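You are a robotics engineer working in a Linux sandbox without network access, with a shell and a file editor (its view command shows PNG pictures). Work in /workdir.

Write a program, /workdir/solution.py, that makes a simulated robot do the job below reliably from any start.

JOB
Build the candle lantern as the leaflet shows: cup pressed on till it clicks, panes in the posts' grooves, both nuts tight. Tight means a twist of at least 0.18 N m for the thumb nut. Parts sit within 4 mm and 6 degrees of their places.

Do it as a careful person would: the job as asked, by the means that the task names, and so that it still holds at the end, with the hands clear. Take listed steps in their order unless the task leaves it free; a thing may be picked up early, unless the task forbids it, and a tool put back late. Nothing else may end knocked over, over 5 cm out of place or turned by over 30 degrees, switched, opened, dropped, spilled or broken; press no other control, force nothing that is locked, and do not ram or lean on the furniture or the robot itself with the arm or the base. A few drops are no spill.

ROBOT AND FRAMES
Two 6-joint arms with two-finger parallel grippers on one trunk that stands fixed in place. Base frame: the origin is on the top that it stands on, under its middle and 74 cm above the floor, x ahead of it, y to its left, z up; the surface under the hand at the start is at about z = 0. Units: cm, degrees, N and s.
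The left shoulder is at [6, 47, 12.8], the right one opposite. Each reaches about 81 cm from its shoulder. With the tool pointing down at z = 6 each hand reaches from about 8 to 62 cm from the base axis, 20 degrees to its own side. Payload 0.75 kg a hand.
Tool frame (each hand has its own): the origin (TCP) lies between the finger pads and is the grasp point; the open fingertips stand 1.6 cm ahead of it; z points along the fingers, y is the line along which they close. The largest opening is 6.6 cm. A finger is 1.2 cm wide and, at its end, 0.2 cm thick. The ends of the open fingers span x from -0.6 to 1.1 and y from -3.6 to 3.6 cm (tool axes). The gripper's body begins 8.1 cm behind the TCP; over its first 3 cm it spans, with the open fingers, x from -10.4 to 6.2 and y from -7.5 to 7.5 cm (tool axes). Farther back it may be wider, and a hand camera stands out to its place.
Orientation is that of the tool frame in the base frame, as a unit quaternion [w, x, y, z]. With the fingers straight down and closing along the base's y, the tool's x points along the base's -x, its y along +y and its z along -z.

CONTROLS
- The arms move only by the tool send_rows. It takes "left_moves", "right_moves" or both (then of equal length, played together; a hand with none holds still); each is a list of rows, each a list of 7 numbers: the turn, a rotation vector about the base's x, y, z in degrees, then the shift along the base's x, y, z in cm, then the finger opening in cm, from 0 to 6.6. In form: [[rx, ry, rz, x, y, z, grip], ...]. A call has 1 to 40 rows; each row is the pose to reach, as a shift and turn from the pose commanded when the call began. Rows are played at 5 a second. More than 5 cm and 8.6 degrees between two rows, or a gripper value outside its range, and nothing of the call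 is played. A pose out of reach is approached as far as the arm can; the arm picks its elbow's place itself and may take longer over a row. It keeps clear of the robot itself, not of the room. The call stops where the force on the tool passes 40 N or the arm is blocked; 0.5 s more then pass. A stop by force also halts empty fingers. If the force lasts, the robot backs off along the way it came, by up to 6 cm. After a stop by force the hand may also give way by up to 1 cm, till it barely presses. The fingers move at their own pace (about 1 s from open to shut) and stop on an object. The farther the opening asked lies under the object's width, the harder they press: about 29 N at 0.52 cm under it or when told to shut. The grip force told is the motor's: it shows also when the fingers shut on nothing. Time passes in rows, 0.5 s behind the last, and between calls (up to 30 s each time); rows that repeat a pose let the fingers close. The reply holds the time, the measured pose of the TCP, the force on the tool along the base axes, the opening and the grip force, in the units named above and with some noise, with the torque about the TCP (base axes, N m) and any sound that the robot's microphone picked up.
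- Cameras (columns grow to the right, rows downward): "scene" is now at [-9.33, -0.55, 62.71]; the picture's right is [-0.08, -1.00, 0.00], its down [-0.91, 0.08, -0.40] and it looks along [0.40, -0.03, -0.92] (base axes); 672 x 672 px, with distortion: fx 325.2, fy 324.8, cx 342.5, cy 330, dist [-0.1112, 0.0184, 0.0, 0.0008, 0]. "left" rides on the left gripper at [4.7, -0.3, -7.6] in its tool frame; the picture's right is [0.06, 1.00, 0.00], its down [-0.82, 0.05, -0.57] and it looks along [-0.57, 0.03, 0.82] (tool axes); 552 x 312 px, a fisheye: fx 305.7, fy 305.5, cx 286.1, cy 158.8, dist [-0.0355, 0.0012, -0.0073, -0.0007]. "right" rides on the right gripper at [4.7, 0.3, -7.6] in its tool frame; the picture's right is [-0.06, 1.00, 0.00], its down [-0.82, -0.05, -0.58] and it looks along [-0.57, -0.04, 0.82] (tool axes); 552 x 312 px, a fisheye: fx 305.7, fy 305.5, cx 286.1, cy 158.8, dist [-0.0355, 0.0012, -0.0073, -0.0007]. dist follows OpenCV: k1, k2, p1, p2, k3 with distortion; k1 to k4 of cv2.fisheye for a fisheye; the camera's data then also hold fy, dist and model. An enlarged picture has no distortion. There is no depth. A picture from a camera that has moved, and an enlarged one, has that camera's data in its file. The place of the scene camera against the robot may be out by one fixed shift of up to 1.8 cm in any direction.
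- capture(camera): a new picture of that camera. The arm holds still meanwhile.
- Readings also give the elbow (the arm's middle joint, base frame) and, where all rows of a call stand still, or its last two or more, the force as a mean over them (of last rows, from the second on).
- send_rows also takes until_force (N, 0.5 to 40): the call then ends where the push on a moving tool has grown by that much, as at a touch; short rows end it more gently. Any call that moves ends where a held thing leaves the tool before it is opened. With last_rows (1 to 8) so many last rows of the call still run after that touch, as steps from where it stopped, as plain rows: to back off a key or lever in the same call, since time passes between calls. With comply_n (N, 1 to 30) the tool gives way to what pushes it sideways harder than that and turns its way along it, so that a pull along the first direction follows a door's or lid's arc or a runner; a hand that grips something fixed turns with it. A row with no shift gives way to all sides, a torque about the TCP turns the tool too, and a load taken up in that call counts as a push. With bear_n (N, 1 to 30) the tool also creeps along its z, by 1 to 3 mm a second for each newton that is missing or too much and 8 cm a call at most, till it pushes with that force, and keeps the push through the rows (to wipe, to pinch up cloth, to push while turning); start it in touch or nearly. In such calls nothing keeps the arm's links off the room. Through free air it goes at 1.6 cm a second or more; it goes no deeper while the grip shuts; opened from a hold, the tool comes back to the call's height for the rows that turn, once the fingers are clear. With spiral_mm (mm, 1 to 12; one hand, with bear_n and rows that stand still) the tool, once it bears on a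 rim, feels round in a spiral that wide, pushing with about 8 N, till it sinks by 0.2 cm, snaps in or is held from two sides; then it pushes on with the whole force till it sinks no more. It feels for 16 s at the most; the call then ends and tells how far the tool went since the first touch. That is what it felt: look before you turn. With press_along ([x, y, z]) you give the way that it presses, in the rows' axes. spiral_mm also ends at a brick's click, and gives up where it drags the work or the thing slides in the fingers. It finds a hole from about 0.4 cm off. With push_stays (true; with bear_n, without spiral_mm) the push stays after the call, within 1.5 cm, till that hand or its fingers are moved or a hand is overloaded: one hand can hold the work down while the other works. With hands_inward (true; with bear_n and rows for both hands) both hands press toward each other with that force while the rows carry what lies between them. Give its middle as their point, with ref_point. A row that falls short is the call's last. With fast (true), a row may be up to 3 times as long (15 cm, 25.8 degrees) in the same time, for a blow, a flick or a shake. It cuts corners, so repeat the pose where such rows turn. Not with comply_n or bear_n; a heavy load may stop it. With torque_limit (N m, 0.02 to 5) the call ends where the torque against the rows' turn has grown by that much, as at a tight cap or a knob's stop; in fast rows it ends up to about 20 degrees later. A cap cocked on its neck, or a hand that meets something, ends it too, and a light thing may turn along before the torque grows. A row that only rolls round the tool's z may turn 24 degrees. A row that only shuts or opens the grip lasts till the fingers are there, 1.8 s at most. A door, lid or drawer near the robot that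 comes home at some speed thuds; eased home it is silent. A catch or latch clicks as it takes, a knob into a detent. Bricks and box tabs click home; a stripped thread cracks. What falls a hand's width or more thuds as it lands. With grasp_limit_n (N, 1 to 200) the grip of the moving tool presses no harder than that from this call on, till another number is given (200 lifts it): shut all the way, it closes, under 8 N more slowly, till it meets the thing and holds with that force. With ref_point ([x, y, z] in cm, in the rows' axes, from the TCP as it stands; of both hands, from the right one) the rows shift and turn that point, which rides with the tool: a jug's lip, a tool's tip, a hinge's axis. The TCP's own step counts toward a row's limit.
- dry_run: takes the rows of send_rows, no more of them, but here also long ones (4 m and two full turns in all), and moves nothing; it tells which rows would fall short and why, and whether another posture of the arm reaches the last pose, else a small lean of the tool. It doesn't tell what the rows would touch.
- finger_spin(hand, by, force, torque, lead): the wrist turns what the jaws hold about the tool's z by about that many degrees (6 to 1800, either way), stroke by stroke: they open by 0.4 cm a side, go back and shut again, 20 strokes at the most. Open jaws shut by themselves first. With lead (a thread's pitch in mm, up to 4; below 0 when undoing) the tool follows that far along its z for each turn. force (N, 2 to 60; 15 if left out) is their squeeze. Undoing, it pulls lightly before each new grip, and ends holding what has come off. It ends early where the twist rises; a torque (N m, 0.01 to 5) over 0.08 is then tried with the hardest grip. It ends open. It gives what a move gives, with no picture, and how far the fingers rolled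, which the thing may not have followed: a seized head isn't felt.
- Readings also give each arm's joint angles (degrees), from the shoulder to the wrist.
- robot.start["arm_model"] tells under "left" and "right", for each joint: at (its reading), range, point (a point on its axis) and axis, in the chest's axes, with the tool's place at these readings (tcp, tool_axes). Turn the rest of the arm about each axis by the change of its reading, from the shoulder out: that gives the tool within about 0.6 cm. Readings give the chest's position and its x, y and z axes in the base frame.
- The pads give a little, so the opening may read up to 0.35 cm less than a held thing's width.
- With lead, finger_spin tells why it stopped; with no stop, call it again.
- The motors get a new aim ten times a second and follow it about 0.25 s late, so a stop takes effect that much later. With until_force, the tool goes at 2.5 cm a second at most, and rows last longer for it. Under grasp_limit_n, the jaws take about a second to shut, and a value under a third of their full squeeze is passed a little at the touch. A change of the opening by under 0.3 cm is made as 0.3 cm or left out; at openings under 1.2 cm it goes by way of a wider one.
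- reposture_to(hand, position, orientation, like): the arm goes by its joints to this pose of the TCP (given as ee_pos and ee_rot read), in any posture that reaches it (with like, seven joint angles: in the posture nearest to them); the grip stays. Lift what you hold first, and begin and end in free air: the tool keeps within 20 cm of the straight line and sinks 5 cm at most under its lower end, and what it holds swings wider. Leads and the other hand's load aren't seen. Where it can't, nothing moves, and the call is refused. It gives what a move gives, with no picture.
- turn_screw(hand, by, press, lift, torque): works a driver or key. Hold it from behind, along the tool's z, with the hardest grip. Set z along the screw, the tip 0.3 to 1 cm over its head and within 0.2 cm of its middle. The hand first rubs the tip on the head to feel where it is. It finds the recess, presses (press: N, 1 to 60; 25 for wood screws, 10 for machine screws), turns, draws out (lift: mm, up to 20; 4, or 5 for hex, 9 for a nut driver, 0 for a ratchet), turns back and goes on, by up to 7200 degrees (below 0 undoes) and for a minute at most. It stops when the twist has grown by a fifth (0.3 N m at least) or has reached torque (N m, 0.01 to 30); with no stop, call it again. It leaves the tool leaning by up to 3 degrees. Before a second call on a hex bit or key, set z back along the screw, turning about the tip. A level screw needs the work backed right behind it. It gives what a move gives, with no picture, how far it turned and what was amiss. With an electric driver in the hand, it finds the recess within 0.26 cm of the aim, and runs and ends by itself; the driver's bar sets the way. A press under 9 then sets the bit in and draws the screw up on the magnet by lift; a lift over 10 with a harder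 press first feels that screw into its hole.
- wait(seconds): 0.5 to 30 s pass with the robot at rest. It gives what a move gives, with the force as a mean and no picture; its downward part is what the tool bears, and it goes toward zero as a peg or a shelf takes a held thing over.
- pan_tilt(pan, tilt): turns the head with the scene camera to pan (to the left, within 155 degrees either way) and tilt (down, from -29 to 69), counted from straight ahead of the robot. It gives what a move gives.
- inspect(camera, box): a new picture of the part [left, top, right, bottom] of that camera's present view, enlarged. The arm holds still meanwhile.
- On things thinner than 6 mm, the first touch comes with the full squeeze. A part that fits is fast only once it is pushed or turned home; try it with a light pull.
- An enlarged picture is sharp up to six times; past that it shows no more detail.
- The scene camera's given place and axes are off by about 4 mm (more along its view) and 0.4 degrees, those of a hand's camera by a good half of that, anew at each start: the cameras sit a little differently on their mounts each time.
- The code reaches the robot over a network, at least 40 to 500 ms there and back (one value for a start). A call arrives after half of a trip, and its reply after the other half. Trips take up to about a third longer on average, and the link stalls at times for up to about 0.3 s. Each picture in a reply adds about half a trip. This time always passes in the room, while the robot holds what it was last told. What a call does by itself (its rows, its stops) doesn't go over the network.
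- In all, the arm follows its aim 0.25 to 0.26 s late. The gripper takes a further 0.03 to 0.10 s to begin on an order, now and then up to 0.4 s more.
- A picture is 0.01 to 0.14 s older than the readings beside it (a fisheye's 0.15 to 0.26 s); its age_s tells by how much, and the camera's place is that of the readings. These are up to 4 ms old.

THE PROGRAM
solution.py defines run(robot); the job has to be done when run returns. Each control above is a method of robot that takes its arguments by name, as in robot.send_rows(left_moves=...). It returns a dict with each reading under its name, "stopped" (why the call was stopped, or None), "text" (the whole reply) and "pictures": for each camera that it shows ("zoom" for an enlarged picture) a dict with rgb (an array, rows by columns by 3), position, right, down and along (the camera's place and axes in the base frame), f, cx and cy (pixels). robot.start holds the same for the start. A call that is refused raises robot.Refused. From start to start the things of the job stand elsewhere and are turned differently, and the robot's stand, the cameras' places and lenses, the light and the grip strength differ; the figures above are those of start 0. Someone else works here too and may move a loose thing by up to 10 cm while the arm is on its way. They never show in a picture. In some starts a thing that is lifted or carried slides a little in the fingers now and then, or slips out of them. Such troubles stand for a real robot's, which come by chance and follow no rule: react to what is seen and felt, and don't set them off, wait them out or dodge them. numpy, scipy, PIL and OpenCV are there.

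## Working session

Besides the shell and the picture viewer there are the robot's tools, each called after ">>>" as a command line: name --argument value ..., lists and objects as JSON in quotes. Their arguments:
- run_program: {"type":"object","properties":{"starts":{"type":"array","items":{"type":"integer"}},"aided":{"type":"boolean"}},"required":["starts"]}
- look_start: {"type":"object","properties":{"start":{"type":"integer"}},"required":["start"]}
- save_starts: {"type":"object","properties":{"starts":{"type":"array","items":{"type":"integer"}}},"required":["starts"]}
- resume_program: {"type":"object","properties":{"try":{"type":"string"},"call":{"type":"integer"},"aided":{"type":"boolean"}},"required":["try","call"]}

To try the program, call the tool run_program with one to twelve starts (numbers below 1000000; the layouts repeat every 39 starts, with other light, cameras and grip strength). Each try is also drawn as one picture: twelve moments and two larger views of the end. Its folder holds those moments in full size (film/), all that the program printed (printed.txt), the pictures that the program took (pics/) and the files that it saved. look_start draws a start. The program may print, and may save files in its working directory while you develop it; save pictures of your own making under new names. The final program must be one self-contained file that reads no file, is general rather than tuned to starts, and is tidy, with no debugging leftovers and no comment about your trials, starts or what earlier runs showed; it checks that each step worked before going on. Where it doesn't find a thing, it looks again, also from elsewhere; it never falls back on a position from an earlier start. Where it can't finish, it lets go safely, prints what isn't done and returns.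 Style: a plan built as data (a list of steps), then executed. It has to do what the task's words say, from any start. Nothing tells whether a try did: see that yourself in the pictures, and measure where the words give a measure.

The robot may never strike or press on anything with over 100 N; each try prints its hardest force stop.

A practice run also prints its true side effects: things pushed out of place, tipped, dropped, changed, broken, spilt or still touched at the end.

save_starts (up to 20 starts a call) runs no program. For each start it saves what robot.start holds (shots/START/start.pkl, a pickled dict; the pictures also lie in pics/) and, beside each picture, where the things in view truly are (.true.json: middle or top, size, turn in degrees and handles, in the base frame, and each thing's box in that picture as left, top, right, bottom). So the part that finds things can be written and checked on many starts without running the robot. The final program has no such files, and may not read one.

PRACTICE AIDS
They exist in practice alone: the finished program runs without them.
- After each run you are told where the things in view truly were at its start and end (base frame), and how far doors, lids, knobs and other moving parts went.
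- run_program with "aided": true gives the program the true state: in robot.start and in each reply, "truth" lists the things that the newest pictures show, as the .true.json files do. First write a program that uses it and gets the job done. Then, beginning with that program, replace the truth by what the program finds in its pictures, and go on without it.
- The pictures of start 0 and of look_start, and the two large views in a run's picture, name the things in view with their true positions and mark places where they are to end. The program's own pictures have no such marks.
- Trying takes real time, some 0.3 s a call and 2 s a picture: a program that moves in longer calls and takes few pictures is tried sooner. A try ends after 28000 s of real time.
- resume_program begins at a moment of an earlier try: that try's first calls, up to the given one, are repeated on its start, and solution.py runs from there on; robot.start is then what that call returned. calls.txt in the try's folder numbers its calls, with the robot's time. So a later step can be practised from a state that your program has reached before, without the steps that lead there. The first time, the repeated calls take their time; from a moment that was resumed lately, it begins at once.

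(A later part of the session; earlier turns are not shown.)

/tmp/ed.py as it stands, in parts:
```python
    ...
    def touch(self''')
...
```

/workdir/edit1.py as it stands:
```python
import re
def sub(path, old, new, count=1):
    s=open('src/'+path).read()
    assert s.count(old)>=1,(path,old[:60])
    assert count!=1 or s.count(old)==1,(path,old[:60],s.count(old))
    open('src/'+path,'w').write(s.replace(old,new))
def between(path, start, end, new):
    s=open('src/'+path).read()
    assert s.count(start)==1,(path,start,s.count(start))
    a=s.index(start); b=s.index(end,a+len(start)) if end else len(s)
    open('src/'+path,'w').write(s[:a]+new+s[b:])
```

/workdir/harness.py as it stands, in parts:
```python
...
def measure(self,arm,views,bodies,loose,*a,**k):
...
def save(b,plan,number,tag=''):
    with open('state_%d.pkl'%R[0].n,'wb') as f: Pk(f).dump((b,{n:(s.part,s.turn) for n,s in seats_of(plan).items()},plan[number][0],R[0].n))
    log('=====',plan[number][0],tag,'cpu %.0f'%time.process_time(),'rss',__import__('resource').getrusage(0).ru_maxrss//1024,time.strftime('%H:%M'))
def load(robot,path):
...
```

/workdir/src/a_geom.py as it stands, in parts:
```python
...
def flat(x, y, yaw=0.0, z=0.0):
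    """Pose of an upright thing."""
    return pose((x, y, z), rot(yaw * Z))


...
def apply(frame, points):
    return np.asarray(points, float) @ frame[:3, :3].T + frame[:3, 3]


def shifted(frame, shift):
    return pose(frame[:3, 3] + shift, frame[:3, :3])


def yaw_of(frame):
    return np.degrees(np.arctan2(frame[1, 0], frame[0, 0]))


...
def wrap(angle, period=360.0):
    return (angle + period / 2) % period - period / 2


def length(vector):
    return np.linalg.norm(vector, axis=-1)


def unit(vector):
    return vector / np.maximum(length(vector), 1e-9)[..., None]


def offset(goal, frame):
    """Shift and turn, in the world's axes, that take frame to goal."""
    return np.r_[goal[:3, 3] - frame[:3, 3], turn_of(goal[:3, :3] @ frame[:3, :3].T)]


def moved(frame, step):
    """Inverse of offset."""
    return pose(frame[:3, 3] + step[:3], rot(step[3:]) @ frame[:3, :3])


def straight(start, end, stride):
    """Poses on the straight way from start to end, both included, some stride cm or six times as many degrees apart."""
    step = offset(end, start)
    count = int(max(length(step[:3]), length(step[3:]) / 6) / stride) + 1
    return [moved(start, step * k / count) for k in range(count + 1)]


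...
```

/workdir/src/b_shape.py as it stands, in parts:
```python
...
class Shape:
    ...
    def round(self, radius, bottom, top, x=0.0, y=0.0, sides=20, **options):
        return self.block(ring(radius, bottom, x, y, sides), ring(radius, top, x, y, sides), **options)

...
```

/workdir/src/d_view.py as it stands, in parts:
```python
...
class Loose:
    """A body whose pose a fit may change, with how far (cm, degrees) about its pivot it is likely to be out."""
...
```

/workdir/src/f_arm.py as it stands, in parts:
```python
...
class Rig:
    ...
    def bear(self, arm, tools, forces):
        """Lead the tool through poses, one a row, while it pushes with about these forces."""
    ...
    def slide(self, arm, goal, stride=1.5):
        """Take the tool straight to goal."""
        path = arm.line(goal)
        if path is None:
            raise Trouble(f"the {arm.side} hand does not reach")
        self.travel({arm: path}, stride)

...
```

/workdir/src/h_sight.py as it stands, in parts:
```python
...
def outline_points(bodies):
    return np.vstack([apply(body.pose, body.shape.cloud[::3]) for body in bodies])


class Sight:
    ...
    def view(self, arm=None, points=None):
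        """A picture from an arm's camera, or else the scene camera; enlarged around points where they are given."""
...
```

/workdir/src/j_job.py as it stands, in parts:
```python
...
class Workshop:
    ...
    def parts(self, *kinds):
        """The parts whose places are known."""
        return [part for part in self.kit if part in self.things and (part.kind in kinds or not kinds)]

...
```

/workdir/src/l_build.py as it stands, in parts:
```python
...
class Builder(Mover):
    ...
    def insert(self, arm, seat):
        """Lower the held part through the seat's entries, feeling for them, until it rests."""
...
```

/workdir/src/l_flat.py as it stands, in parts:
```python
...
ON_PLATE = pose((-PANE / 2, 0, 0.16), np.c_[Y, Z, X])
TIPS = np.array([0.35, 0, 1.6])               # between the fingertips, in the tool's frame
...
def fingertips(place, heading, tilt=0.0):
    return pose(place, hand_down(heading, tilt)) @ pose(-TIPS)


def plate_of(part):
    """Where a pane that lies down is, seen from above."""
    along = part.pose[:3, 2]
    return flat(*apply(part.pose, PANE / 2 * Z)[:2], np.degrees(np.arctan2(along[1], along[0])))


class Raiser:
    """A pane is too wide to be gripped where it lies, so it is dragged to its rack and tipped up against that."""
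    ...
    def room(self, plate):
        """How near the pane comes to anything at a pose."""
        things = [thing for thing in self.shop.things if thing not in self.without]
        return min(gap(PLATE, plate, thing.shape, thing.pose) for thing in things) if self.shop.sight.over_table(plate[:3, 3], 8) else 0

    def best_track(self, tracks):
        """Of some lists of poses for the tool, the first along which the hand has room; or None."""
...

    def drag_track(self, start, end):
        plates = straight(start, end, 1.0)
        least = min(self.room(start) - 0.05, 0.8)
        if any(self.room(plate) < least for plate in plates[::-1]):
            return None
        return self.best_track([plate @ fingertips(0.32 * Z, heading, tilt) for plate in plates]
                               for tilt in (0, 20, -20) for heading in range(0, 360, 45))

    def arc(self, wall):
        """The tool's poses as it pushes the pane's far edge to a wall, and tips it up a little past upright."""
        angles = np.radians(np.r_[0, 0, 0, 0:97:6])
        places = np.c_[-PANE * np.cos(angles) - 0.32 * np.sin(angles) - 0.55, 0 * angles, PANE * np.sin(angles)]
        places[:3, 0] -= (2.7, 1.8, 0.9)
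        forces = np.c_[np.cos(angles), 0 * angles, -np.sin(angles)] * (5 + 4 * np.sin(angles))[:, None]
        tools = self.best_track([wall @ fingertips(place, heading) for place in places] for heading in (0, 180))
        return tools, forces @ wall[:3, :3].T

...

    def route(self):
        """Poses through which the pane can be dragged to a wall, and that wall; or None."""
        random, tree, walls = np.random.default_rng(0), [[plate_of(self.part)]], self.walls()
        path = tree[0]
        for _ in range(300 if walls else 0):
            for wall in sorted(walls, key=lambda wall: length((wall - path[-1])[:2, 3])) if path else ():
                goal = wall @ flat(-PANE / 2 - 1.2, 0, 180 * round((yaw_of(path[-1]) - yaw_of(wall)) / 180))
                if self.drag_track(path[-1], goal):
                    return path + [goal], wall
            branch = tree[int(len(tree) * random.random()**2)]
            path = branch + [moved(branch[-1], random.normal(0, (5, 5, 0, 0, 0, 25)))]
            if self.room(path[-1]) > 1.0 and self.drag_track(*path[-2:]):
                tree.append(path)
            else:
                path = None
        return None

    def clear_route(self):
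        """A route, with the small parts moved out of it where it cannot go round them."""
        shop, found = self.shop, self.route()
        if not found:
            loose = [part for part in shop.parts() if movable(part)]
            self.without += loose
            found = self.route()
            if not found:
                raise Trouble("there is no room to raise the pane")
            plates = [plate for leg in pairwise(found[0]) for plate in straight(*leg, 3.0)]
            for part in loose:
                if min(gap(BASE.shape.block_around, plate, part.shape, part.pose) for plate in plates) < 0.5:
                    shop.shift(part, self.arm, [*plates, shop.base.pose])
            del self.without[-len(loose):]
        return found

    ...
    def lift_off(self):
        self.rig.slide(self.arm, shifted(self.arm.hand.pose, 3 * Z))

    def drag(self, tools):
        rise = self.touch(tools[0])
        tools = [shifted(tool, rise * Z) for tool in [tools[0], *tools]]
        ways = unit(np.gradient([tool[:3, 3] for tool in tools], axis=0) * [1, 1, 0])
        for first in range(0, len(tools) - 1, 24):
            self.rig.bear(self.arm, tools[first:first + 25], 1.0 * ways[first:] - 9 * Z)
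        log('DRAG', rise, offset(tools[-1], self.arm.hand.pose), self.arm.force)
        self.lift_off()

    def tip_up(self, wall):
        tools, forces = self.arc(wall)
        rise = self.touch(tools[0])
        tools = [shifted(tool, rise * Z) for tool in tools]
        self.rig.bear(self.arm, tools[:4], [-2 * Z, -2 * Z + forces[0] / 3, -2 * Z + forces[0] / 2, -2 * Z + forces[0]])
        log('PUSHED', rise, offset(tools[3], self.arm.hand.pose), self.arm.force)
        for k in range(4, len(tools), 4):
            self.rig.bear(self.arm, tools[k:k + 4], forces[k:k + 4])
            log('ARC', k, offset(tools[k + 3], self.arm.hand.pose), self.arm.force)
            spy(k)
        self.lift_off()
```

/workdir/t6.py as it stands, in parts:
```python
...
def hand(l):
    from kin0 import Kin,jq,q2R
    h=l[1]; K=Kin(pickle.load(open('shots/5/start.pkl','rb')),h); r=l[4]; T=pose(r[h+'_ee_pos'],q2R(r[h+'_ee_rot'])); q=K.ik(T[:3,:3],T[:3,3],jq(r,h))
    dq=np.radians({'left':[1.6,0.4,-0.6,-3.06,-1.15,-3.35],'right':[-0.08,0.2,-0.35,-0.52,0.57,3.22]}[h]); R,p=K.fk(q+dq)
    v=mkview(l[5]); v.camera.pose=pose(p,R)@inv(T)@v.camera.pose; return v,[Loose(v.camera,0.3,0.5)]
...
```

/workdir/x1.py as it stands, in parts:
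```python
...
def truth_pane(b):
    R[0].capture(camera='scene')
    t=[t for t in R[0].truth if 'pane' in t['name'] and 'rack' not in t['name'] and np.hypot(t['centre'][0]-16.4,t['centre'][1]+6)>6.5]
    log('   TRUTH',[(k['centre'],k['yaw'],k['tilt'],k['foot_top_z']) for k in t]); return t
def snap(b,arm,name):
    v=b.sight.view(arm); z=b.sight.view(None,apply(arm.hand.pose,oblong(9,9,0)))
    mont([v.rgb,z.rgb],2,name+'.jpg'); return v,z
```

>>> resume_program --try "041_start123" --call 555 --aided true

```text
start 123: the program crashed; ended at 959 s after 87 calls; force stops 1, the hardest at 40 N; side effects: lantern pane is still touched; picture: runs/043_start123/film.png
truly, at the start (base frame, cm): lantern base middle [27.8, -1.3, 9.5], turned -66.0 degrees; beeswax candle middle [-0.2, -20.8, 3.5], turned -116.0 degrees; corner post middle [37.5, 35.4, 8.5], turned -90.0 degrees; glass pane middle [35.5, -19.4, 7.0], turned 0.0 degrees; corner post middle [37.5, 29.8, 8.5], turned 0.0 degrees; glass pane middle [35.5, -24.4, 7.0], turned 0.0 degrees; corner post middle [37.5, 24.2, 8.5], turned -90.0 degrees; glass pane middle [35.5, -29.6, 7.0], turned 0.0 degrees; corner post middle [37.5, 18.6, 8.5], turned 180.0 degrees; glass pane middle [35.5, -34.4, 7.0], turned 0.0 degrees; top frame middle [12.9, 28.6, 0.8], turned -163.0 degrees; copper hood middle [9.3, -9.0, 2.8], turned 21.0 degrees; strap handle middle [27.0, -42.6, 3.8], turned 156.0 degrees; candle cup middle [10.5, 9.7, 1.7], turned -143.0 degrees; thumb nut middle [6.3, -27.2, 0.8], turned 90.0 degrees; thumb nut middle [21.7, -28.0, 0.8], turned 59.0 degrees
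truly, at the end (base frame, cm): lantern base middle [16.3, -6.0, 9.5], turned -136.0 degrees; beeswax candle middle [16.3, -5.9, 7.1], turned 139.0 degrees; corner post middle [9.5, -5.9, 8.7], turned -48.0 degrees; glass pane middle [19.8, -9.4, 8.7], turned 44.0 degrees; corner post middle [16.2, -12.7, 8.7], turned 44.0 degrees; glass pane middle [13.0, -2.5, 8.7], turned 44.0 degrees; corner post middle [23.1, -6.1, 8.7], turned 134.0 degrees; glass pane middle [19.8, -2.7, 8.7], turned 134.0 degrees; corner post middle [16.4, 0.8, 8.7], turned -136.0 degrees; glass pane middle [23.0, -26.9, 0.2], turned 138.0 degrees; top frame middle [12.9, 28.6, 0.8], turned -163.0 degrees; copper hood middle [50.2, -29.9, 2.8], turned -70.0 degrees; strap handle middle [30.2, -45.9, 3.8], turned -159.0 degrees; candle cup middle [16.3, -6.0, 3.9], turned 127.0 degrees; thumb nut middle [6.3, -27.2, 0.8], turned 90.0 degrees; thumb nut middle [46.4, -46.0, 0.8], turned -4.0 degrees
Traceback (most recent call last):
  File "solution.py", line 17, in run
    r.tip_up(wall); dev.spy(99)
    ~~~~~~~~^^^^^^
  File "/workdir/src/l_flat.py", line 125, in tip_up
    self.rig.bear(self.arm, tools[:4], [-2 * Z, -2 * Z + forces[0] / 3, -2 * Z + forces[0] / 2, -2 * Z + forces[0]])
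    ~~~~~~~~~~~~~^^^^^^^^^^^^^^^^^^^^^^^^^^^^^^^^^^^^^^^^^^^^^^^^^^^^^^^^^^^^^^^^^^^^^^^^^^^^^^^^^^^^^^^^^^^^^^^^^^^
  File "/workdir/src/f_arm.py", line 166, in bear
    raise Trouble("a push was cut short")
dev.Trouble: a push was cut short
```

```bash
cd /workdir; cut -c1-200 runs/043_start123/log.txt
```

```text
[557 0s] look r OK pane 0.82/217 | hand [-0.03 -0.04 -0.05 -0.02 -0.02 -0.03] | pane [ 0.04 -0.1   0.   -0.   -0.    0.28] 0.5s
[557 0s] (23.49 -21.65 0.00 y64.3 l0.0)
[558 0s]    TRUTH [([23.8, -21.5, 0.2], 154.0, 90, [0.0, 0.3])]
[559 0s] still nut 0.84 1.0 [-0.13 -0.35]
[560 0s] still nut 0.94 1.0 [0. 0.]
[560 0s] SHIFT strap right 0.9 [ 27. -43.] [ 30. -46.]
[562 838s] look r OK strap 0.93/59 | hand [-0.    0.   -0.01  0.02 -0.01 -0.  ] | strap [-0.07  0.02  0.   -0.    0.    0.02] 0.1s
[565 842s] look r OK strap 0.94/62 | hand [ 0.   -0.01  0.   -0.01  0.01  0.  ] | strap [-0.01  0.03 -0.    0.   -0.   -0.03] 0.1s
[574 854s] INHAND strap sunk -0.14 [-0.1   0.06 -0.05 -0.68  0.42  0.2 ] 0.56
[586 872s] look r OK strap 0.94/68 | hand [ 0.01  0.   -0.01 -0.02 -0.   -0.  ] | strap [-0.17 -0.02  0.    0.   -0.    0.35] 0.1s
[586 872s] SHIFT nut right 5.5 [ 21. -28.] [ 46. -46.]
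[588 880s] look r OK nut 0.88/54 | hand [ 0.    0.    0.02  0.01 -0.   -0.  ] | nut [-0.  -0.1 -0.  -0.   0.   0. ] 0.1s
[591 884s] look r OK nut 0.86/77 | hand [-0.   -0.01  0.03  0.01 -0.   -0.  ] | nut [ 0.    0.02 -0.   -0.    0.    0.  ] 0.1s
[599 895s] INHAND nut sunk -0.06 [ 0.09 -0.02 -0.07 -0.23  0.79  0.06] 0.81
[611 911s] look r OK nut 0.86/77 | hand [-0.   -0.    0.03 -0.01 -0.02 -0.  ] | nut [ 0.01 -0.02 -0.    0.    0.    0.  ] 0.1s
[611 911s] route ['(23.49 -21.65 0.00 y64.3 l0.0)', '(19.97 -27.97 0.00 y58.8 l0.0)', '(22.43 -27.09 0.00 y0.2 l0.0)'] 9.764117227
[618 926s] DRAG -0.016979582805434323 [ 0.24  0.34 -0.03  0.81 -0.35 -0.05] [ 5.1  6.2 -1.8]
[621 928s] look r OK pane 0.86/280 | hand [-0.01  0.02 -0.06  0.02 -0.01  0.  ] | pane [-0.21 -0.27  0.   -0.    0.   -0.59] 0.5s
[621 928s] (19.76 -28.24 0.00 y58.2 l0.0)
[622 928s]    TRUTH [([20.0, -28.1, 0.2], 148.0, 90, [0.0, 0.3])]
[630 944s] DRAG -0.07109818776308885 [ 0.87  0.1   0.01  1.6  -1.15 -4.2 ] [-15.7  -8.6  28.1]
[633 946s] look r FAIL pane 0.16/241 | hand [0. 0. 0. 0. 0. 0.] | pane [0. 0. 0. 0. 0. 0.] 0.5s
[633 946s] (22.43 -27.09 0.00 y0.2 l0.0)
[634 946s]    TRUTH [([23.0, -26.9, 0.2], 138.0, 90, [0.0, 0.3])]
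[634 946s] ===== slide pane 4 in  cpu 13 rss 194 11:50
[642 959s] STOPPED stopped in row 6 (right hand): the force on the tool passed its limit at 40 N (the readings are from after the stop); the commanded pose is now the measured one
[642 959s] EXTRA ['stops so far: 1, the hardest at 40 N', 'stopped in row 6 (right hand): the force on the tool passed its limit at 40 N (the readings are from after the stop); the commanded pose is n
```

```bash
cd /workdir && cat > solution.py <<'E'
import sys; sys.path.insert(0,'/workdir')
def run(robot):
    import x1 as X, dev, time
    from x1 import np,log,flat,rot,pose,Z,shifted,apply,fingertips,straight
    b,plan,k=X.load(robot,'043_start123/state_634.pkl'); arm=b.right; rig=b.rig
    part=b.kit[-1] if b.kit[-1].parent is None else [p for p in b.parts(X.GLASS) if p.parent is None][0]
    r=X.Raiser(b,part); dev.SPREAD=6.3
    def true():
        t=X.truth_pane(b)[0]; p=flat(t['centre'][0]-0.3,t['centre'][1]-0.12,X.wrap(t['yaw']-90,180)); part.pose=p@X.ON_PLATE; return p
    def drag(step,x,heading,force):
        p=true(); goal=X.moved(p,np.array(step,float))
        tools=[q@fingertips((x,0,0.32),heading) for q in straight(p,goal,0.7)]
        log('TRY',step,x,heading,force)
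        rise=r.touch(tools[0]); tools=[shifted(t,rise*Z) for t in [tools[0],tools[0],*tools]]
        ways=X.unit(np.gradient([apply(t,X.TIPS) for t in tools],axis=0)*[1,1,0])
        rig.bear(arm,tools,0.15*force*ways-force*Z); log('  miss',X.offset(tools[-1],arm.hand.pose),arm.force); r.lift_off()
        log('  RESULT',X.offset(true(),p))
    try:
        drag((-2,-2,0,0,0,0),0,90,9)
        drag((0,0,0,0,0,-25),0,0,14)
        drag((0,0,0,0,0,25),0,90,14)
        drag((0,0,0,0,0,-25),5.0,0,14)
        drag((0,0,0,0,0,25),5.0,0,8)
        drag((0,0,0,0,0,-25),0,0,8)
    except X.Trouble as e: log(e)
    X.save(b,plan,k)
E
```

```text
(no output)
```

>>> resume_program --try "043_start123" --call 634 --aided true

```text
start 123: the program ran to its end; ended at 1052 s after 63 calls; force stops 0; side effects: none; picture: runs/044_start123/film.png
truly, at the start (base frame, cm): lantern base middle [27.8, -1.3, 9.5], turned -66.0 degrees; beeswax candle middle [-0.2, -20.8, 3.5], turned -116.0 degrees; corner post middle [37.5, 35.4, 8.5], turned -90.0 degrees; glass pane middle [35.5, -19.4, 7.0], turned 0.0 degrees; corner post middle [37.5, 29.8, 8.5], turned 0.0 degrees; glass pane middle [35.5, -24.4, 7.0], turned 0.0 degrees; corner post middle [37.5, 24.2, 8.5], turned -90.0 degrees; glass pane middle [35.5, -29.6, 7.0], turned 0.0 degrees; corner post middle [37.5, 18.6, 8.5], turned 180.0 degrees; glass pane middle [35.5, -34.4, 7.0], turned 0.0 degrees; top frame middle [12.9, 28.6, 0.8], turned -163.0 degrees; copper hood middle [9.3, -9.0, 2.8], turned 21.0 degrees; strap handle middle [27.0, -42.6, 3.8], turned 156.0 degrees; candle cup middle [10.5, 9.7, 1.7], turned -143.0 degrees; thumb nut middle [6.3, -27.2, 0.8], turned 90.0 degrees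; thumb nut middle [21.7, -28.0, 0.8], turned 59.0 degrees
truly, at the end (base frame, cm): lantern base middle [16.3, -6.0, 9.5], turned -136.0 degrees; beeswax candle middle [16.3, -5.9, 7.1], turned 139.0 degrees; corner post middle [9.5, -5.9, 8.7], turned -48.0 degrees; glass pane middle [19.8, -9.4, 8.7], turned 44.0 degrees; corner post middle [16.2, -12.7, 8.7], turned 44.0 degrees; glass pane middle [13.0, -2.5, 8.7], turned 44.0 degrees; corner post middle [23.1, -6.1, 8.7], turned 134.0 degrees; glass pane middle [19.8, -2.7, 8.7], turned 134.0 degrees; corner post middle [16.4, 0.8, 8.7], turned -136.0 degrees; glass pane middle [19.8, -29.0, 0.2], turned 138.0 degrees; top frame middle [12.9, 28.6, 0.8], turned -163.0 degrees; copper hood middle [50.2, -29.9, 2.8], turned -70.0 degrees; strap handle middle [30.2, -45.9, 3.8], turned -159.0 degrees; candle cup middle [16.3, -6.0, 3.9], turned 127.0 degrees; thumb nut middle [6.3, -27.2, 0.8], turned 90.0 degrees; thumb nut middle [46.4, -46.0, 0.8], turned -4.0 degrees
```

```bash
cd /workdir; grep -v TRUTH runs/044_start123/log.txt | cut -c1-200; grep TRUTH runs/044_start123/log.txt | tail -1
```

```text
[635 0s] TRY (-2, -2, 0, 0, 0, 0) 0 90 9
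[642 963s]   miss [ 0.31  0.32 -0.05  0.57 -0.21 -0.16] [ 5.1  6.6 -0.8]
[644 965s]   RESULT [-2.1 -2.   0.   0.   0.   0. ]
[645 965s] TRY (0, 0, 0, 0, 0, -25) 0 0 14
[652 980s]   miss [ 0.44  0.4   0.02  0.94 -0.66 -1.96] [-1.1 -0.2 16.8]
[654 982s]   RESULT [-0.6 -0.6  0.   0.   0.  -2. ]
[655 982s] TRY (0, 0, 0, 0, 0, 25) 0 90 14
[662 998s]   miss [-0.16  0.26 -0.03  0.17  0.    0.8 ] [3.9 1.5 6.7]
[664 1000s]   RESULT [-0.8  0.3  0.   0.   0.   3. ]
[665 1000s] TRY (0, 0, 0, 0, 0, -25) 5.0 0 14
[673 1018s]   miss [ 0.34  0.27 -0.02  1.13  0.25 -2.25] [-1.3  7.  12.5]
[675 1019s]   RESULT [  0.9  -1.1   0.    0.    0.  -10. ]
[676 1019s] TRY (0, 0, 0, 0, 0, 25) 5.0 0 8
[684 1034s]   miss [ 0.15  0.07 -0.06 -0.37 -0.6   1.  ] [5.  3.  2.7]
[686 1035s]   RESULT [-0.8  1.3  0.   0.   0.  10. ]
[687 1035s] TRY (0, 0, 0, 0, 0, -25) 0 0 8
[695 1050s]   miss [ 0.24  0.24 -0.04  0.84  0.08 -1.44] [-0.1  2.1  7.4]
[697 1052s]   RESULT [ 0.2  0.   0.   0.   0.  -1. ]
[697 1052s] ===== slide pane 4 in  cpu 2 rss 94 11:54
[697 1052s]    TRUTH [([19.8, -29.0, 0.2], 138.0, 90, [0.0, 0.3])]
```

```bash
cd /workdir && tail -6 runs/043_start123/raw.txt | cut -c1-120; cat > /tmp/ed.py <<'E'
import sys; sys.path.insert(0,'/workdir')
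from edit1 import *
between('l_flat.py','    def drag_track(self','    def arc(self','''    def checked(self, plates, holds, force):
        """A move of the pane through poses, as its end, the tool's poses and the force down; None if there is no room."""
        least = min(self.room(plates[0]) - 0.05, 0.7)
        tools = all(self.room(plate) > least for plate in plates[::-1]) and self.best_track(holds)
        return (plates[-1], tools, force) if tools else None

    def drag(self, start, shift):
        """The fingertips press on the pane's middle; that shifts it, but does not turn it."""
        plates = straight(start, shifted(start, shift), 1.0)
        return self.checked(plates, ([plate @ fingertips(0.32 * Z, heading, tilt) for plate in plates]
                                     for tilt in (0, 20, -20) for heading in range(0, 360, 45)), 9.0)

    def swing(self, start, end, turn):
        """The fingertips push a long edge near one end; that turns the pane about a point beyond its other end."""
        side = end * np.sign(turn)
        plates = [start @ flat(-12.5 * end, 0, angle) @ flat(12.5 * end, 0) for angle in np.linspace(0, turn, 12)]
        track = [start @ flat(0, -1.3 * side), *plates]
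        return self.checked(plates, ([plate @ fingertips((3.4 * end, -4.7 * side, 0), heading) for plate in track]
                                     for heading in (90, -90)), 0.0)

''')
between('l_flat.py','    def route(self):','    def clear_route','''    def route(self):
        """The fewest moves that bring the pane square in front of a wall, and that wall; or None."""
        walls, start = self.walls(), plate_of(self.part)
        queue, seen = [(start, [])], set()
        for plate, moves in islice(queue, 400 * bool(walls)):
            turns = [wrap(yaw_of(wall) - yaw_of(plate), 180) for wall in walls]
            for wall in sorted((wall for wall, turn in zip(walls, turns) if abs(turn) < 10),
                               key=lambda wall: length((wall - plate)[:2, 3])):
                shift = apply(wall, (-PANE / 2 - 1.3, 0, 0)) - plate[:3, 3]
                last = [self.drag(plate, shift)] if length(shift) > 0.7 else []
                if all(last):
                    return moves + last, wall
            options = [self.swing(plate, end, turn) for end in (1, -1)
                       for turn in {round(np.clip(turn, -45, 45)) for turn in turns if abs(turn) >= 10}]
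            options += [self.drag(plate, span * rot(heading * Z) @ X) for span in (3.5, 8) for heading in range(0, 360, 45)
                        if (tuple(np.rint((plate[:2, 3] + span * rot(heading * Z)[:2, 0]) / 2.5)), round(yaw_of(plate))) not in seen]
            for move in filter(None, options):
                key = tuple(np.rint(move[0][:2, 3] / 2.5)), round(yaw_of(move[0]))
                if key not in seen:
                    seen.add(key)
                    queue.append((move[0], moves + [move]))
        return None

''')
sub('l_flat.py','''            plates = [plate for leg in pairwise(found[0]) for plate in straight(*leg, 3.0)]
''','''            stops = [plate_of(self.part), *[move[0] for move in found[0]], found[1] @ flat(-PANE / 2, 0)]
            plates = [plate for leg in pairwise(stops) for plate in straight(*leg, 3.0)]
''')
between('l_flat.py','    def drag(self, tools)','    def tip_up','''    def make(self, end, tools, force):
        rise = self.touch(tools[0]) + 0.05
        tools = [shifted(tool, rise * Z) for tool in [tools[0], *tools]]
        ways = unit(np.gradient([apply(tool, TIPS) for tool in tools], axis=0) * [1, 1, 0])
        for first in range(0, len(tools) - 1, 24):
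            self.rig.bear(self.arm, tools[first:first + 25], force * (0.12 * ways[first:] - Z))
        log('MOVE', force, rise, offset(tools[-1], self.arm.hand.pose), self.arm.force)
        self.lift_off()
        self.part.pose = end @ ON_PLATE

''')
E
python3 /tmp/ed.py
cat > solution.py <<'E'
import sys; sys.path.insert(0,'/workdir')
def run(robot):
    import x1 as X, dev, time
    from x1 import np,log,flat,rot,pose,Z,shifted,apply
    b,plan,k=X.load(robot,'044_start123/state_697.pkl'); arm=b.right; rig=b.rig
    part=[p for p in b.parts(X.GLASS) if p.parent is None][0]
    def look():
        views=[b.sight.view(arm),b.sight.view(None,X.outline_points([part]))]
        ok=b.sight.measure(arm,views,[part],[X.Loose(part,(1.2,1.2,0),(0,0,8),(0,0,6.45))]); log(X.fmt(X.plate_of(part))); X.truth_pane(b); assert ok
    dev.spy=lambda k:(X.snap(b,arm,'arc%d'%k),X.truth_pane(b))
    look()
    r=X.Raiser(b,part)
    for _ in range(6):
        t=time.process_time(); moves,wall=r.clear_route(); log('route',[(X.fmt(m[0]),m[2]) for m in moves],time.process_time()-t)
        if not moves: break
        r.make(*moves[0]); look()
    b.wall=wall; X.save(b,plan,k)
    try: r.tip_up(wall)
    except X.Trouble as e: log(e)
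    dev.spy(99)
    X.save(b,plan,k)
E
```

```text
637 952.0 send_rows 4 r [13.92, -26.33, 2.48] 4.49 0.0 [-0.7, -3.2, 2.1] [-0.17, 0.14, -0.09] 4.4 1798804225
638 953.4 send_rows 4 r [13.92, -26.35, 2.23] 4.49 0.0 [-0.2, -1.1, 3.6] [-0.02, 0.04, -0.01] 4.4 1798804226
639 954.8 send_rows 4 r [13.9, -26.25, 2.01] 4.49 0.0 [-0.4, 0.8, 4.1] [-0.21, 0.0, 0.06] 4.4 1798804227
640 956.1 send_rows 4 r [13.91, -26.32, 1.7] 4.49 0.0 [-0.7, -0.3, 4.2] [-0.08, -0.02, 0.04] 4.4 1798804227
641 957.5 send_rows 4 r [13.91, -26.28, 1.69] 4.58 3.2 [-0.7, -0.7, 21.8] [-0.94, 0.24, 0.07] 4.4 1798804228
642 959.2 send_rows 6 r [15.3, -26.39, 1.69] 4.51 1.0 [0.5, 1.7, 2.9] [-0.02, 0.18, -0.12] 4.4 1798804229
```

>>> resume_program --try "044_start123" --call 697 --aided true

```text
start 123: the program crashed; ended at 1086 s after 22 calls; force stops 1, the hardest at 55 N; side effects: none; picture: runs/045_start123/film.png
truly, at the start (base frame, cm): lantern base middle [27.8, -1.3, 9.5], turned -66.0 degrees; beeswax candle middle [-0.2, -20.8, 3.5], turned -116.0 degrees; corner post middle [37.5, 35.4, 8.5], turned -90.0 degrees; glass pane middle [35.5, -19.4, 7.0], turned 0.0 degrees; corner post middle [37.5, 29.8, 8.5], turned 0.0 degrees; glass pane middle [35.5, -24.4, 7.0], turned 0.0 degrees; corner post middle [37.5, 24.2, 8.5], turned -90.0 degrees; glass pane middle [35.5, -29.6, 7.0], turned 0.0 degrees; corner post middle [37.5, 18.6, 8.5], turned 180.0 degrees; glass pane middle [35.5, -34.4, 7.0], turned 0.0 degrees; top frame middle [12.9, 28.6, 0.8], turned -163.0 degrees; copper hood middle [9.3, -9.0, 2.8], turned 21.0 degrees; strap handle middle [27.0, -42.6, 3.8], turned 156.0 degrees; candle cup middle [10.5, 9.7, 1.7], turned -143.0 degrees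; thumb nut middle [6.3, -27.2, 0.8], turned 90.0 degrees; thumb nut middle [21.7, -28.0, 0.8], turned 59.0 degrees
truly, at the end (base frame, cm): lantern base middle [16.3, -6.0, 9.5], turned -136.0 degrees; beeswax candle middle [16.3, -5.9, 7.1], turned 139.0 degrees; corner post middle [9.5, -5.9, 8.7], turned -48.0 degrees; glass pane middle [19.8, -9.4, 8.7], turned 44.0 degrees; corner post middle [16.2, -12.7, 8.7], turned 44.0 degrees; glass pane middle [13.0, -2.5, 8.7], turned 44.0 degrees; corner post middle [23.1, -6.1, 8.7], turned 134.0 degrees; glass pane middle [19.8, -2.7, 8.7], turned 134.0 degrees; corner post middle [16.4, 0.8, 8.7], turned -136.0 degrees; glass pane middle [18.0, -25.4, 0.2], turned 106.0 degrees; top frame middle [12.9, 28.6, 0.8], turned -163.0 degrees; copper hood middle [50.2, -29.9, 2.8], turned -70.0 degrees; strap handle middle [30.2, -45.9, 3.8], turned -159.0 degrees; candle cup middle [16.3, -6.0, 3.9], turned 127.0 degrees; thumb nut middle [6.3, -27.2, 0.8], turned 90.0 degrees; thumb nut middle [46.4, -46.0, 0.8], turned -4.0 degrees
Traceback (most recent call last):
  File "solution.py", line 16, in run
    r.make(*moves[0]); look()
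    ~~~~~~^^^^^^^^^^^
  File "/workdir/src/l_flat.py", line 136, in make
    self.rig.bear(self.arm, tools[first:first + 25], force * (0.12 * ways[first:] - Z))
    ~~~~~~~~~~~~~^^^^^^^^^^^^^^^^^^^^^^^^^^^^^^^^^^^^^^^^^^^^^^^^^^^^^^^^^^^^^^^^^^^^^^
  File "/workdir/src/f_arm.py", line 166, in bear
    raise Trouble("a push was cut short")
dev.Trouble: a push was cut short
```

```bash
cd /workdir; cat runs/045_start123/log.txt | cut -c1-200
```

```text
[699 0s] look r OK pane 0.86/255 | hand [-0.01  0.   -0.05  0.02  0.01 -0.03] | pane [-0.02 -0.05  0.   -0.   -0.    0.26] 0.5s
[699 0s] (19.48 -29.17 0.00 y48.3 l0.0)
[700 0s]    TRUTH [([19.8, -29.0, 0.2], 138.0, 90, [0.0, 0.3])]
[700 0s] route [('(21.96 -31.64 0.00 y48.3 l0.0)', 9.0), ('(17.80 -23.03 0.00 y3.3 l0.0)', 0.0), ('(22.33 -27.09 0.00 y3.3 l0.0)', 9.0)] 1.251510431
[707 1065s] MOVE 9.0 -0.06372873689879992 [ 0.04  0.44  0.03  0.51 -0.06 -0.08] [ 4.1  6.3 -2.6]
[710 1067s] look r OK pane 0.87/244 | hand [-0.   -0.01 -0.02 -0.02 -0.01  0.  ] | pane [-0.38 -0.26  0.   -0.   -0.    4.18] 0.5s
[710 1067s] (21.58 -31.90 0.00 y52.4 l0.0)
[711 1067s]    TRUTH [([21.9, -31.8, 0.2], 142.0, 90, [0.0, 0.3])]
[711 1067s] route [('(16.81 -23.61 0.00 y7.4 l0.0)', 0.0), ('(22.33 -27.09 0.00 y7.4 l0.0)', 9.0)] 0.289066901
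[719 1086s] STOPPED stopped in row 25 (right hand): the force on the tool passed its limit at 55 N (the readings are from after the stop); the commanded pose is now the measured one
[719 1086s] EXTRA ['stops so far: 1, the hardest at 55 N', 'stopped in row 25 (right hand): the force on the tool passed its limit at 55 N (the readings are from after the stop); the commanded pose is
```

```bash
cd /workdir && tail -5 runs/045_start123/raw.txt | cut -c1-120; tail -3 runs/045_start123/calls.txt; ls runs/045_start123/film | tail -5
```

```text
715 1076.8 send_rows 4 r [24.2, -37.54, 2.2] 4.41 0.1 [1.1, 0.9, 4.5] [-0.09, 0.19, 0.01] 4.4 1798804681
716 1078.2 send_rows 4 r [24.2, -37.6, 1.9] 4.41 0.0 [-1.1, 0.3, 3.0] [-0.07, 0.02, 0.05] 4.4 1798804682
717 1079.5 send_rows 4 r [24.23, -37.6, 1.67] 4.41 0.0 [-1.5, -1.9, 5.5] [0.15, -0.16, -0.04] 4.4 1798804683
718 1080.9 send_rows 4 r [24.26, -37.5, 1.63] 4.28 0.0 [-6.6, -4.6, 24.9] [0.07, -0.06, 0.01] 4.4 1798804684
719 1086.3 send_rows 27 r [14.93, -29.99, 1.68] 4.41 0.6 [1.7, 3.8, 3.4] [-0.31, 0.2, 0.1] 4.4 1798804689
717 1079.5 s send_rows
718 1080.9 s send_rows
719 1086.3 s send_rows
07_1053s.png
08_1053s.png
09_1068s.png
10_1068s.png
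11_1086s.png
```

View /workdir/runs/045_start123/film.png

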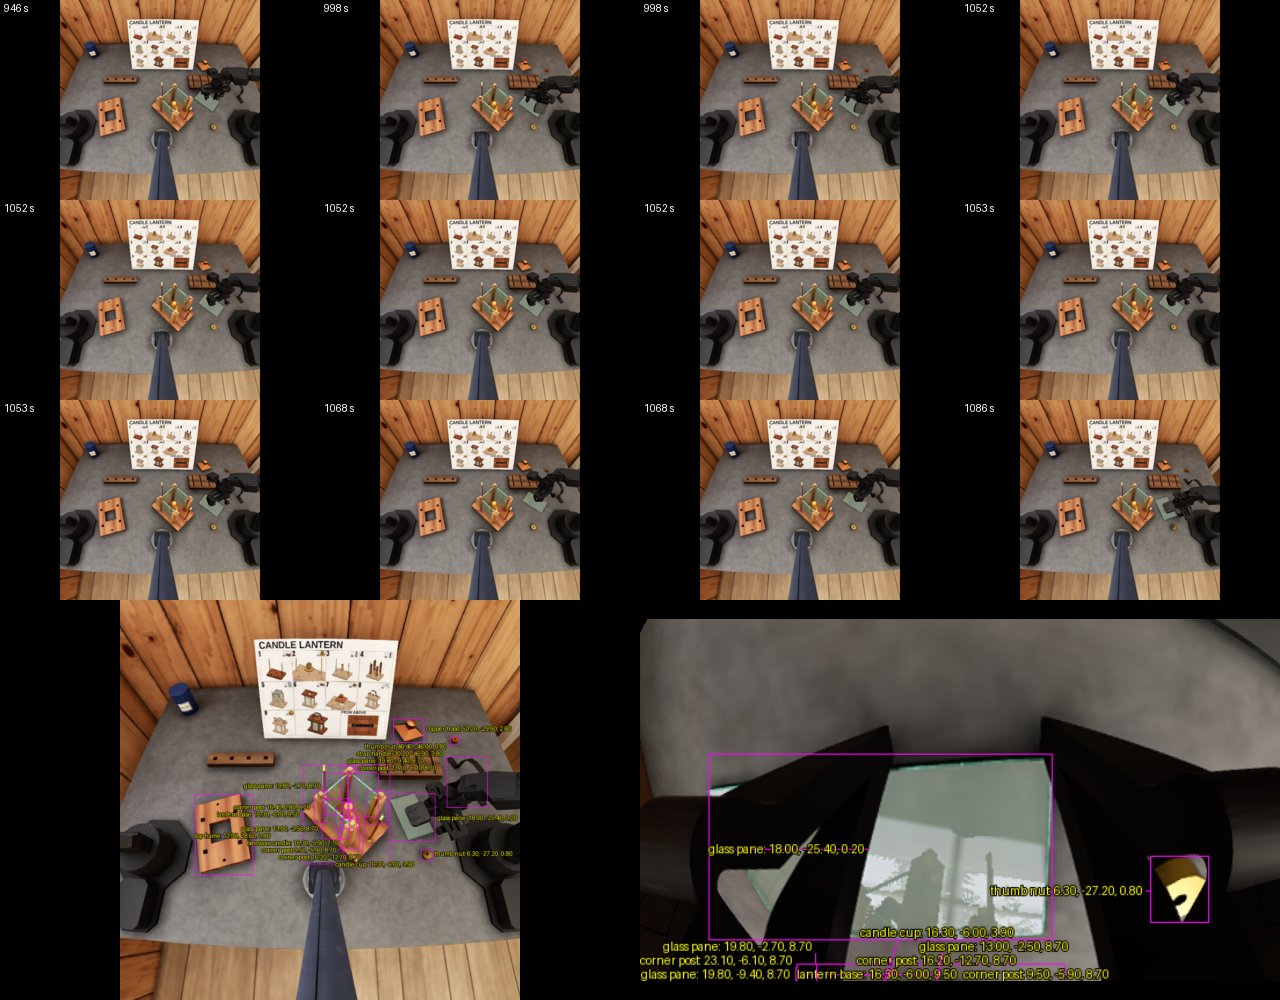

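```bash
cd /workdir && cat > /tmp/ed.py <<'E'
import sys; sys.path.insert(0,'/workdir')
from edit1 import *
between('l_flat.py','    def make(self',None,'''    def skim(self, tools):
        """Lead the fingertips through poses just over the table; gives how much higher than thought that is."""
        rise = self.touch(tools[0]) + 0.12
        for tool in tools:
            self.rig.slide(self.arm, shifted(tool, rise * Z))
            log('   skim', offset(shifted(tool, rise * Z), self.arm.hand.pose), self.arm.force)
        return rise

    def make(self, end, tools, force):
        if force:
            rise = self.touch(tools[0]) + 0.05
            tools = [shifted(tool, rise * Z) for tool in [tools[0], *tools]]
            pull = 0.12 * unit((tools[-1] - tools[0])[:3, 3]) - Z
            self.rig.bear(self.arm, tools, [force * pull] * len(tools))
        else:
            rise = self.skim(tools)
        log('MOVE', force, rise, offset(tools[-1], self.arm.hand.pose), self.arm.force)
        self.lift_off()
        self.part.pose = end @ ON_PLATE

    def tip_up(self, wall):
        tools, forces = self.arc(wall)
        rise = self.skim(tools[:4])
        tools = [shifted(tool, rise * Z) for tool in tools]
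        self.rig.bear(self.arm, tools[3:4], forces[3:4])
        log('PUSHED', rise, offset(tools[3], self.arm.hand.pose), self.arm.force)
        for k in range(4, len(tools), 4):
            self.rig.bear(self.arm, tools[k:k + 4], forces[k:k + 4])
            log('ARC', k, offset(tools[k + 3], self.arm.hand.pose), self.arm.force)
            spy(k)
        self.lift_off()
''')
E
python3 /tmp/ed.py
```

```text
(no output)
```

>>> resume_program --try "044_start123" --call 697 --aided true

```text
start 123: the program ran to its end; ended at 1152 s after 83 calls; force stops 0; side effects: none; picture: runs/046_start123/film.png
truly, at the start (base frame, cm): lantern base middle [27.8, -1.3, 9.5], turned -66.0 degrees; beeswax candle middle [-0.2, -20.8, 3.5], turned -116.0 degrees; corner post middle [37.5, 35.4, 8.5], turned -90.0 degrees; glass pane middle [35.5, -19.4, 7.0], turned 0.0 degrees; corner post middle [37.5, 29.8, 8.5], turned 0.0 degrees; glass pane middle [35.5, -24.4, 7.0], turned 0.0 degrees; corner post middle [37.5, 24.2, 8.5], turned -90.0 degrees; glass pane middle [35.5, -29.6, 7.0], turned 0.0 degrees; corner post middle [37.5, 18.6, 8.5], turned 180.0 degrees; glass pane middle [35.5, -34.4, 7.0], turned 0.0 degrees; top frame middle [12.9, 28.6, 0.8], turned -163.0 degrees; copper hood middle [9.3, -9.0, 2.8], turned 21.0 degrees; strap handle middle [27.0, -42.6, 3.8], turned 156.0 degrees; candle cup middle [10.5, 9.7, 1.7], turned -143.0 degrees; thumb nut middle [6.3, -27.2, 0.8], turned 90.0 degrees; thumb nut middle [21.7, -28.0, 0.8], turned 59.0 degrees
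truly, at the end (base frame, cm): lantern base middle [16.3, -6.0, 9.5], turned -136.0 degrees; beeswax candle middle [16.3, -5.9, 7.1], turned 139.0 degrees; corner post middle [9.5, -5.9, 8.7], turned -48.0 degrees; glass pane middle [19.8, -9.4, 8.7], turned 44.0 degrees; corner post middle [16.2, -12.7, 8.7], turned 44.0 degrees; glass pane middle [13.0, -2.5, 8.7], turned 44.0 degrees; corner post middle [23.1, -6.1, 8.7], turned 134.0 degrees; glass pane middle [19.8, -2.7, 8.7], turned 134.0 degrees; corner post middle [16.4, 0.8, 8.7], turned -136.0 degrees; glass pane middle [23.8, -27.2, 0.2], turned 90.0 degrees; top frame middle [12.9, 28.6, 0.8], turned -163.0 degrees; copper hood middle [50.2, -29.9, 2.8], turned -70.0 degrees; strap handle middle [30.2, -45.9, 3.8], turned -159.0 degrees; candle cup middle [16.3, -6.0, 3.9], turned 127.0 degrees; thumb nut middle [6.3, -27.2, 0.8], turned 90.0 degrees; thumb nut middle [46.4, -46.0, 0.8], turned -4.0 degrees
```

```bash
cd /workdir; cat runs/046_start123/log.txt | cut -c1-150 | tail -n +9
```

```text
[712 1069s] route [('(17.57 -23.01 0.00 y3.4 l0.0)', 0.0), ('(22.33 -27.09 0.00 y3.4 l0.0)', 9.0)] 0.31445828099999984
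[720 1084s]    skim [-0.06 -0.07 -0.03 -0.24  0.22 -0.44] [ 4.  1. -6.]
[721 1085s]    skim [-0.09  0.04  0.02  0.23  0.2  -0.29] [ 6.2  2.5 -4.5]
[722 1087s]    skim [ 0.22  0.02  0.03 -0.18 -0.06  0.67] [ 5.9  2.7 -1.4]
[723 1088s]    skim [-0.08  0.06 -0.01 -0.02  0.33 -0.4 ] [ 4.5  2.6 -4.3]
[724 1090s]    skim [-0.05 -0.17 -0.13  0.17  0.18  0.23] [ 5.6  3.5 -4. ]
[725 1092s]    skim [-0.05  0.04 -0.05 -0.01  0.37  0.18] [ 6.3  4.6 -1.7]
[726 1093s]    skim [-0.2   0.18  0.04  0.31  0.18  1.18] [ 1.6 -5.7  6.8]
[727 1095s]    skim [0.   0.07 0.06 0.01 0.4  0.33] [ 1.1 -5.9  8.7]
[728 1096s]    skim [-0.25  0.39  0.06  0.48  0.25  1.43] [  3.4 -13.8  11.2]
[729 1098s]    skim [-0.08  0.36  0.06  0.7   0.2   1.09] [  4.6 -19.5  13.6]
[730 1099s]    skim [0.03 0.2  0.05 0.53 0.02 0.45] [  3.3 -21.8  21.2]
[731 1101s]    skim [ 0.19  0.02  0.07 -0.03  0.26 -0.74] [  1.2 -22.6  21.1]
[732 1102s]    skim [-0.01  0.43  0.05  1.05 -0.35  1.26] [  1.8 -26.1  24.3]
[732 1102s] MOVE 0.0 -0.025044103457799394 [-0.01  0.43  0.08  1.05 -0.35  1.26] [  1.8 -26.1  24.3]
[735 1104s] look r OK pane 0.85/318 | hand [ 0.02  0.02 -0.   -0.04 -0.01 -0.03] | pane [ 0.64  0.65 -0.    0.    0.   -1.89] 0.5s
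[735 1104s] (18.22 -22.37 0.00 y1.6 l0.0)
[736 1104s]    TRUTH [([18.4, -22.3, 0.2], 91.0, 90, [0.0, 0.3])]
[736 1104s] route [('(22.33 -27.09 0.00 y1.6 l0.0)', 9.0)] 0.16392107300000003
[744 1121s] MOVE 9.0 -0.060459978856915716 [ 0.09  0.31  0.07  0.36 -0.07 -0.32] [1.7 6.1 2.7]
[747 1123s] look r OK pane 0.82/281 | hand [-0.06 -0.04  0.02 -0.01 -0.01  0.04] | pane [-0.36 -0.25  0.    0.   -0.   -0.35] 0.5s
[747 1123s] (21.97 -27.34 0.00 y1.2 l0.0)
[748 1123s]    TRUTH [([22.3, -27.2, 0.2], 91.0, 90, [0.0, 0.3])]
[748 1123s] route [] 0.12970794999999935
[748 1123s] ===== slide pane 4 in  cpu 5 rss 194 12:04
[756 1136s]    skim [-0.03 -0.09 -0.08 -0.03  0.13  0.12] [ 0.9  2.5 -4.9]
[757 1138s]    skim [-0.02  0.11  0.15  0.04 -0.19  0.59] [-3.3 -4.9  2.4]
[758 1139s]    skim [-0.05  0.05  0.05 -0.1  -0.15 -0.21] [-3.5 -5.4  0.1]
[759 1140s]    skim [ 0.15  0.03  0.06  0.19 -0.1  -0.21] [-4.7 -4.9  0.1]
[760 1142s] PUSHED 0.08019266175614936 [ 0.12  0.08  0.06  0.55  0.4  -0.2 ] [-16.2  -1.   -2.9]
[761 1143s] ARC 4 [-1.98  0.51 -0.07  1.07  4.02 -1.41] [ 0.5  1.1 -5.1]
[764 1143s]    TRUTH [([23.8, -27.2, 0.2], 90.0, 90, [0.0, 0.3])]
[765 1145s] ARC 8 [-1.92  0.76  0.39  1.73  3.35 -0.94] [-2.8 -3.4 -2.9]
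[768 1145s]    TRUTH [([23.8, -27.2, 0.2], 90.0, 90, [0.0, 0.3])]
[769 1148s] ARC 12 [-1.05  0.58  0.8   1.51  1.38 -0.61] [-4.5 -4.5 -2.1]
[772 1148s]    TRUTH [([23.8, -27.2, 0.2], 90.0, 90, [0.0, 0.3])]
[773 1150s] ARC 16 [ 0.1  -0.11  1.21  0.14 -1.22 -0.67] [-6.1 -3.6 -2.8]
[776 1150s]    TRUTH [([23.8, -27.2, 0.2], 90.0, 90, [0.0, 0.3])]
[780 1152s]    TRUTH [([23.8, -27.2, 0.2], 90.0, 90, [0.0, 0.3])]
[780 1152s] ===== slide pane 4 in  cpu 6 rss 194 12:04
```

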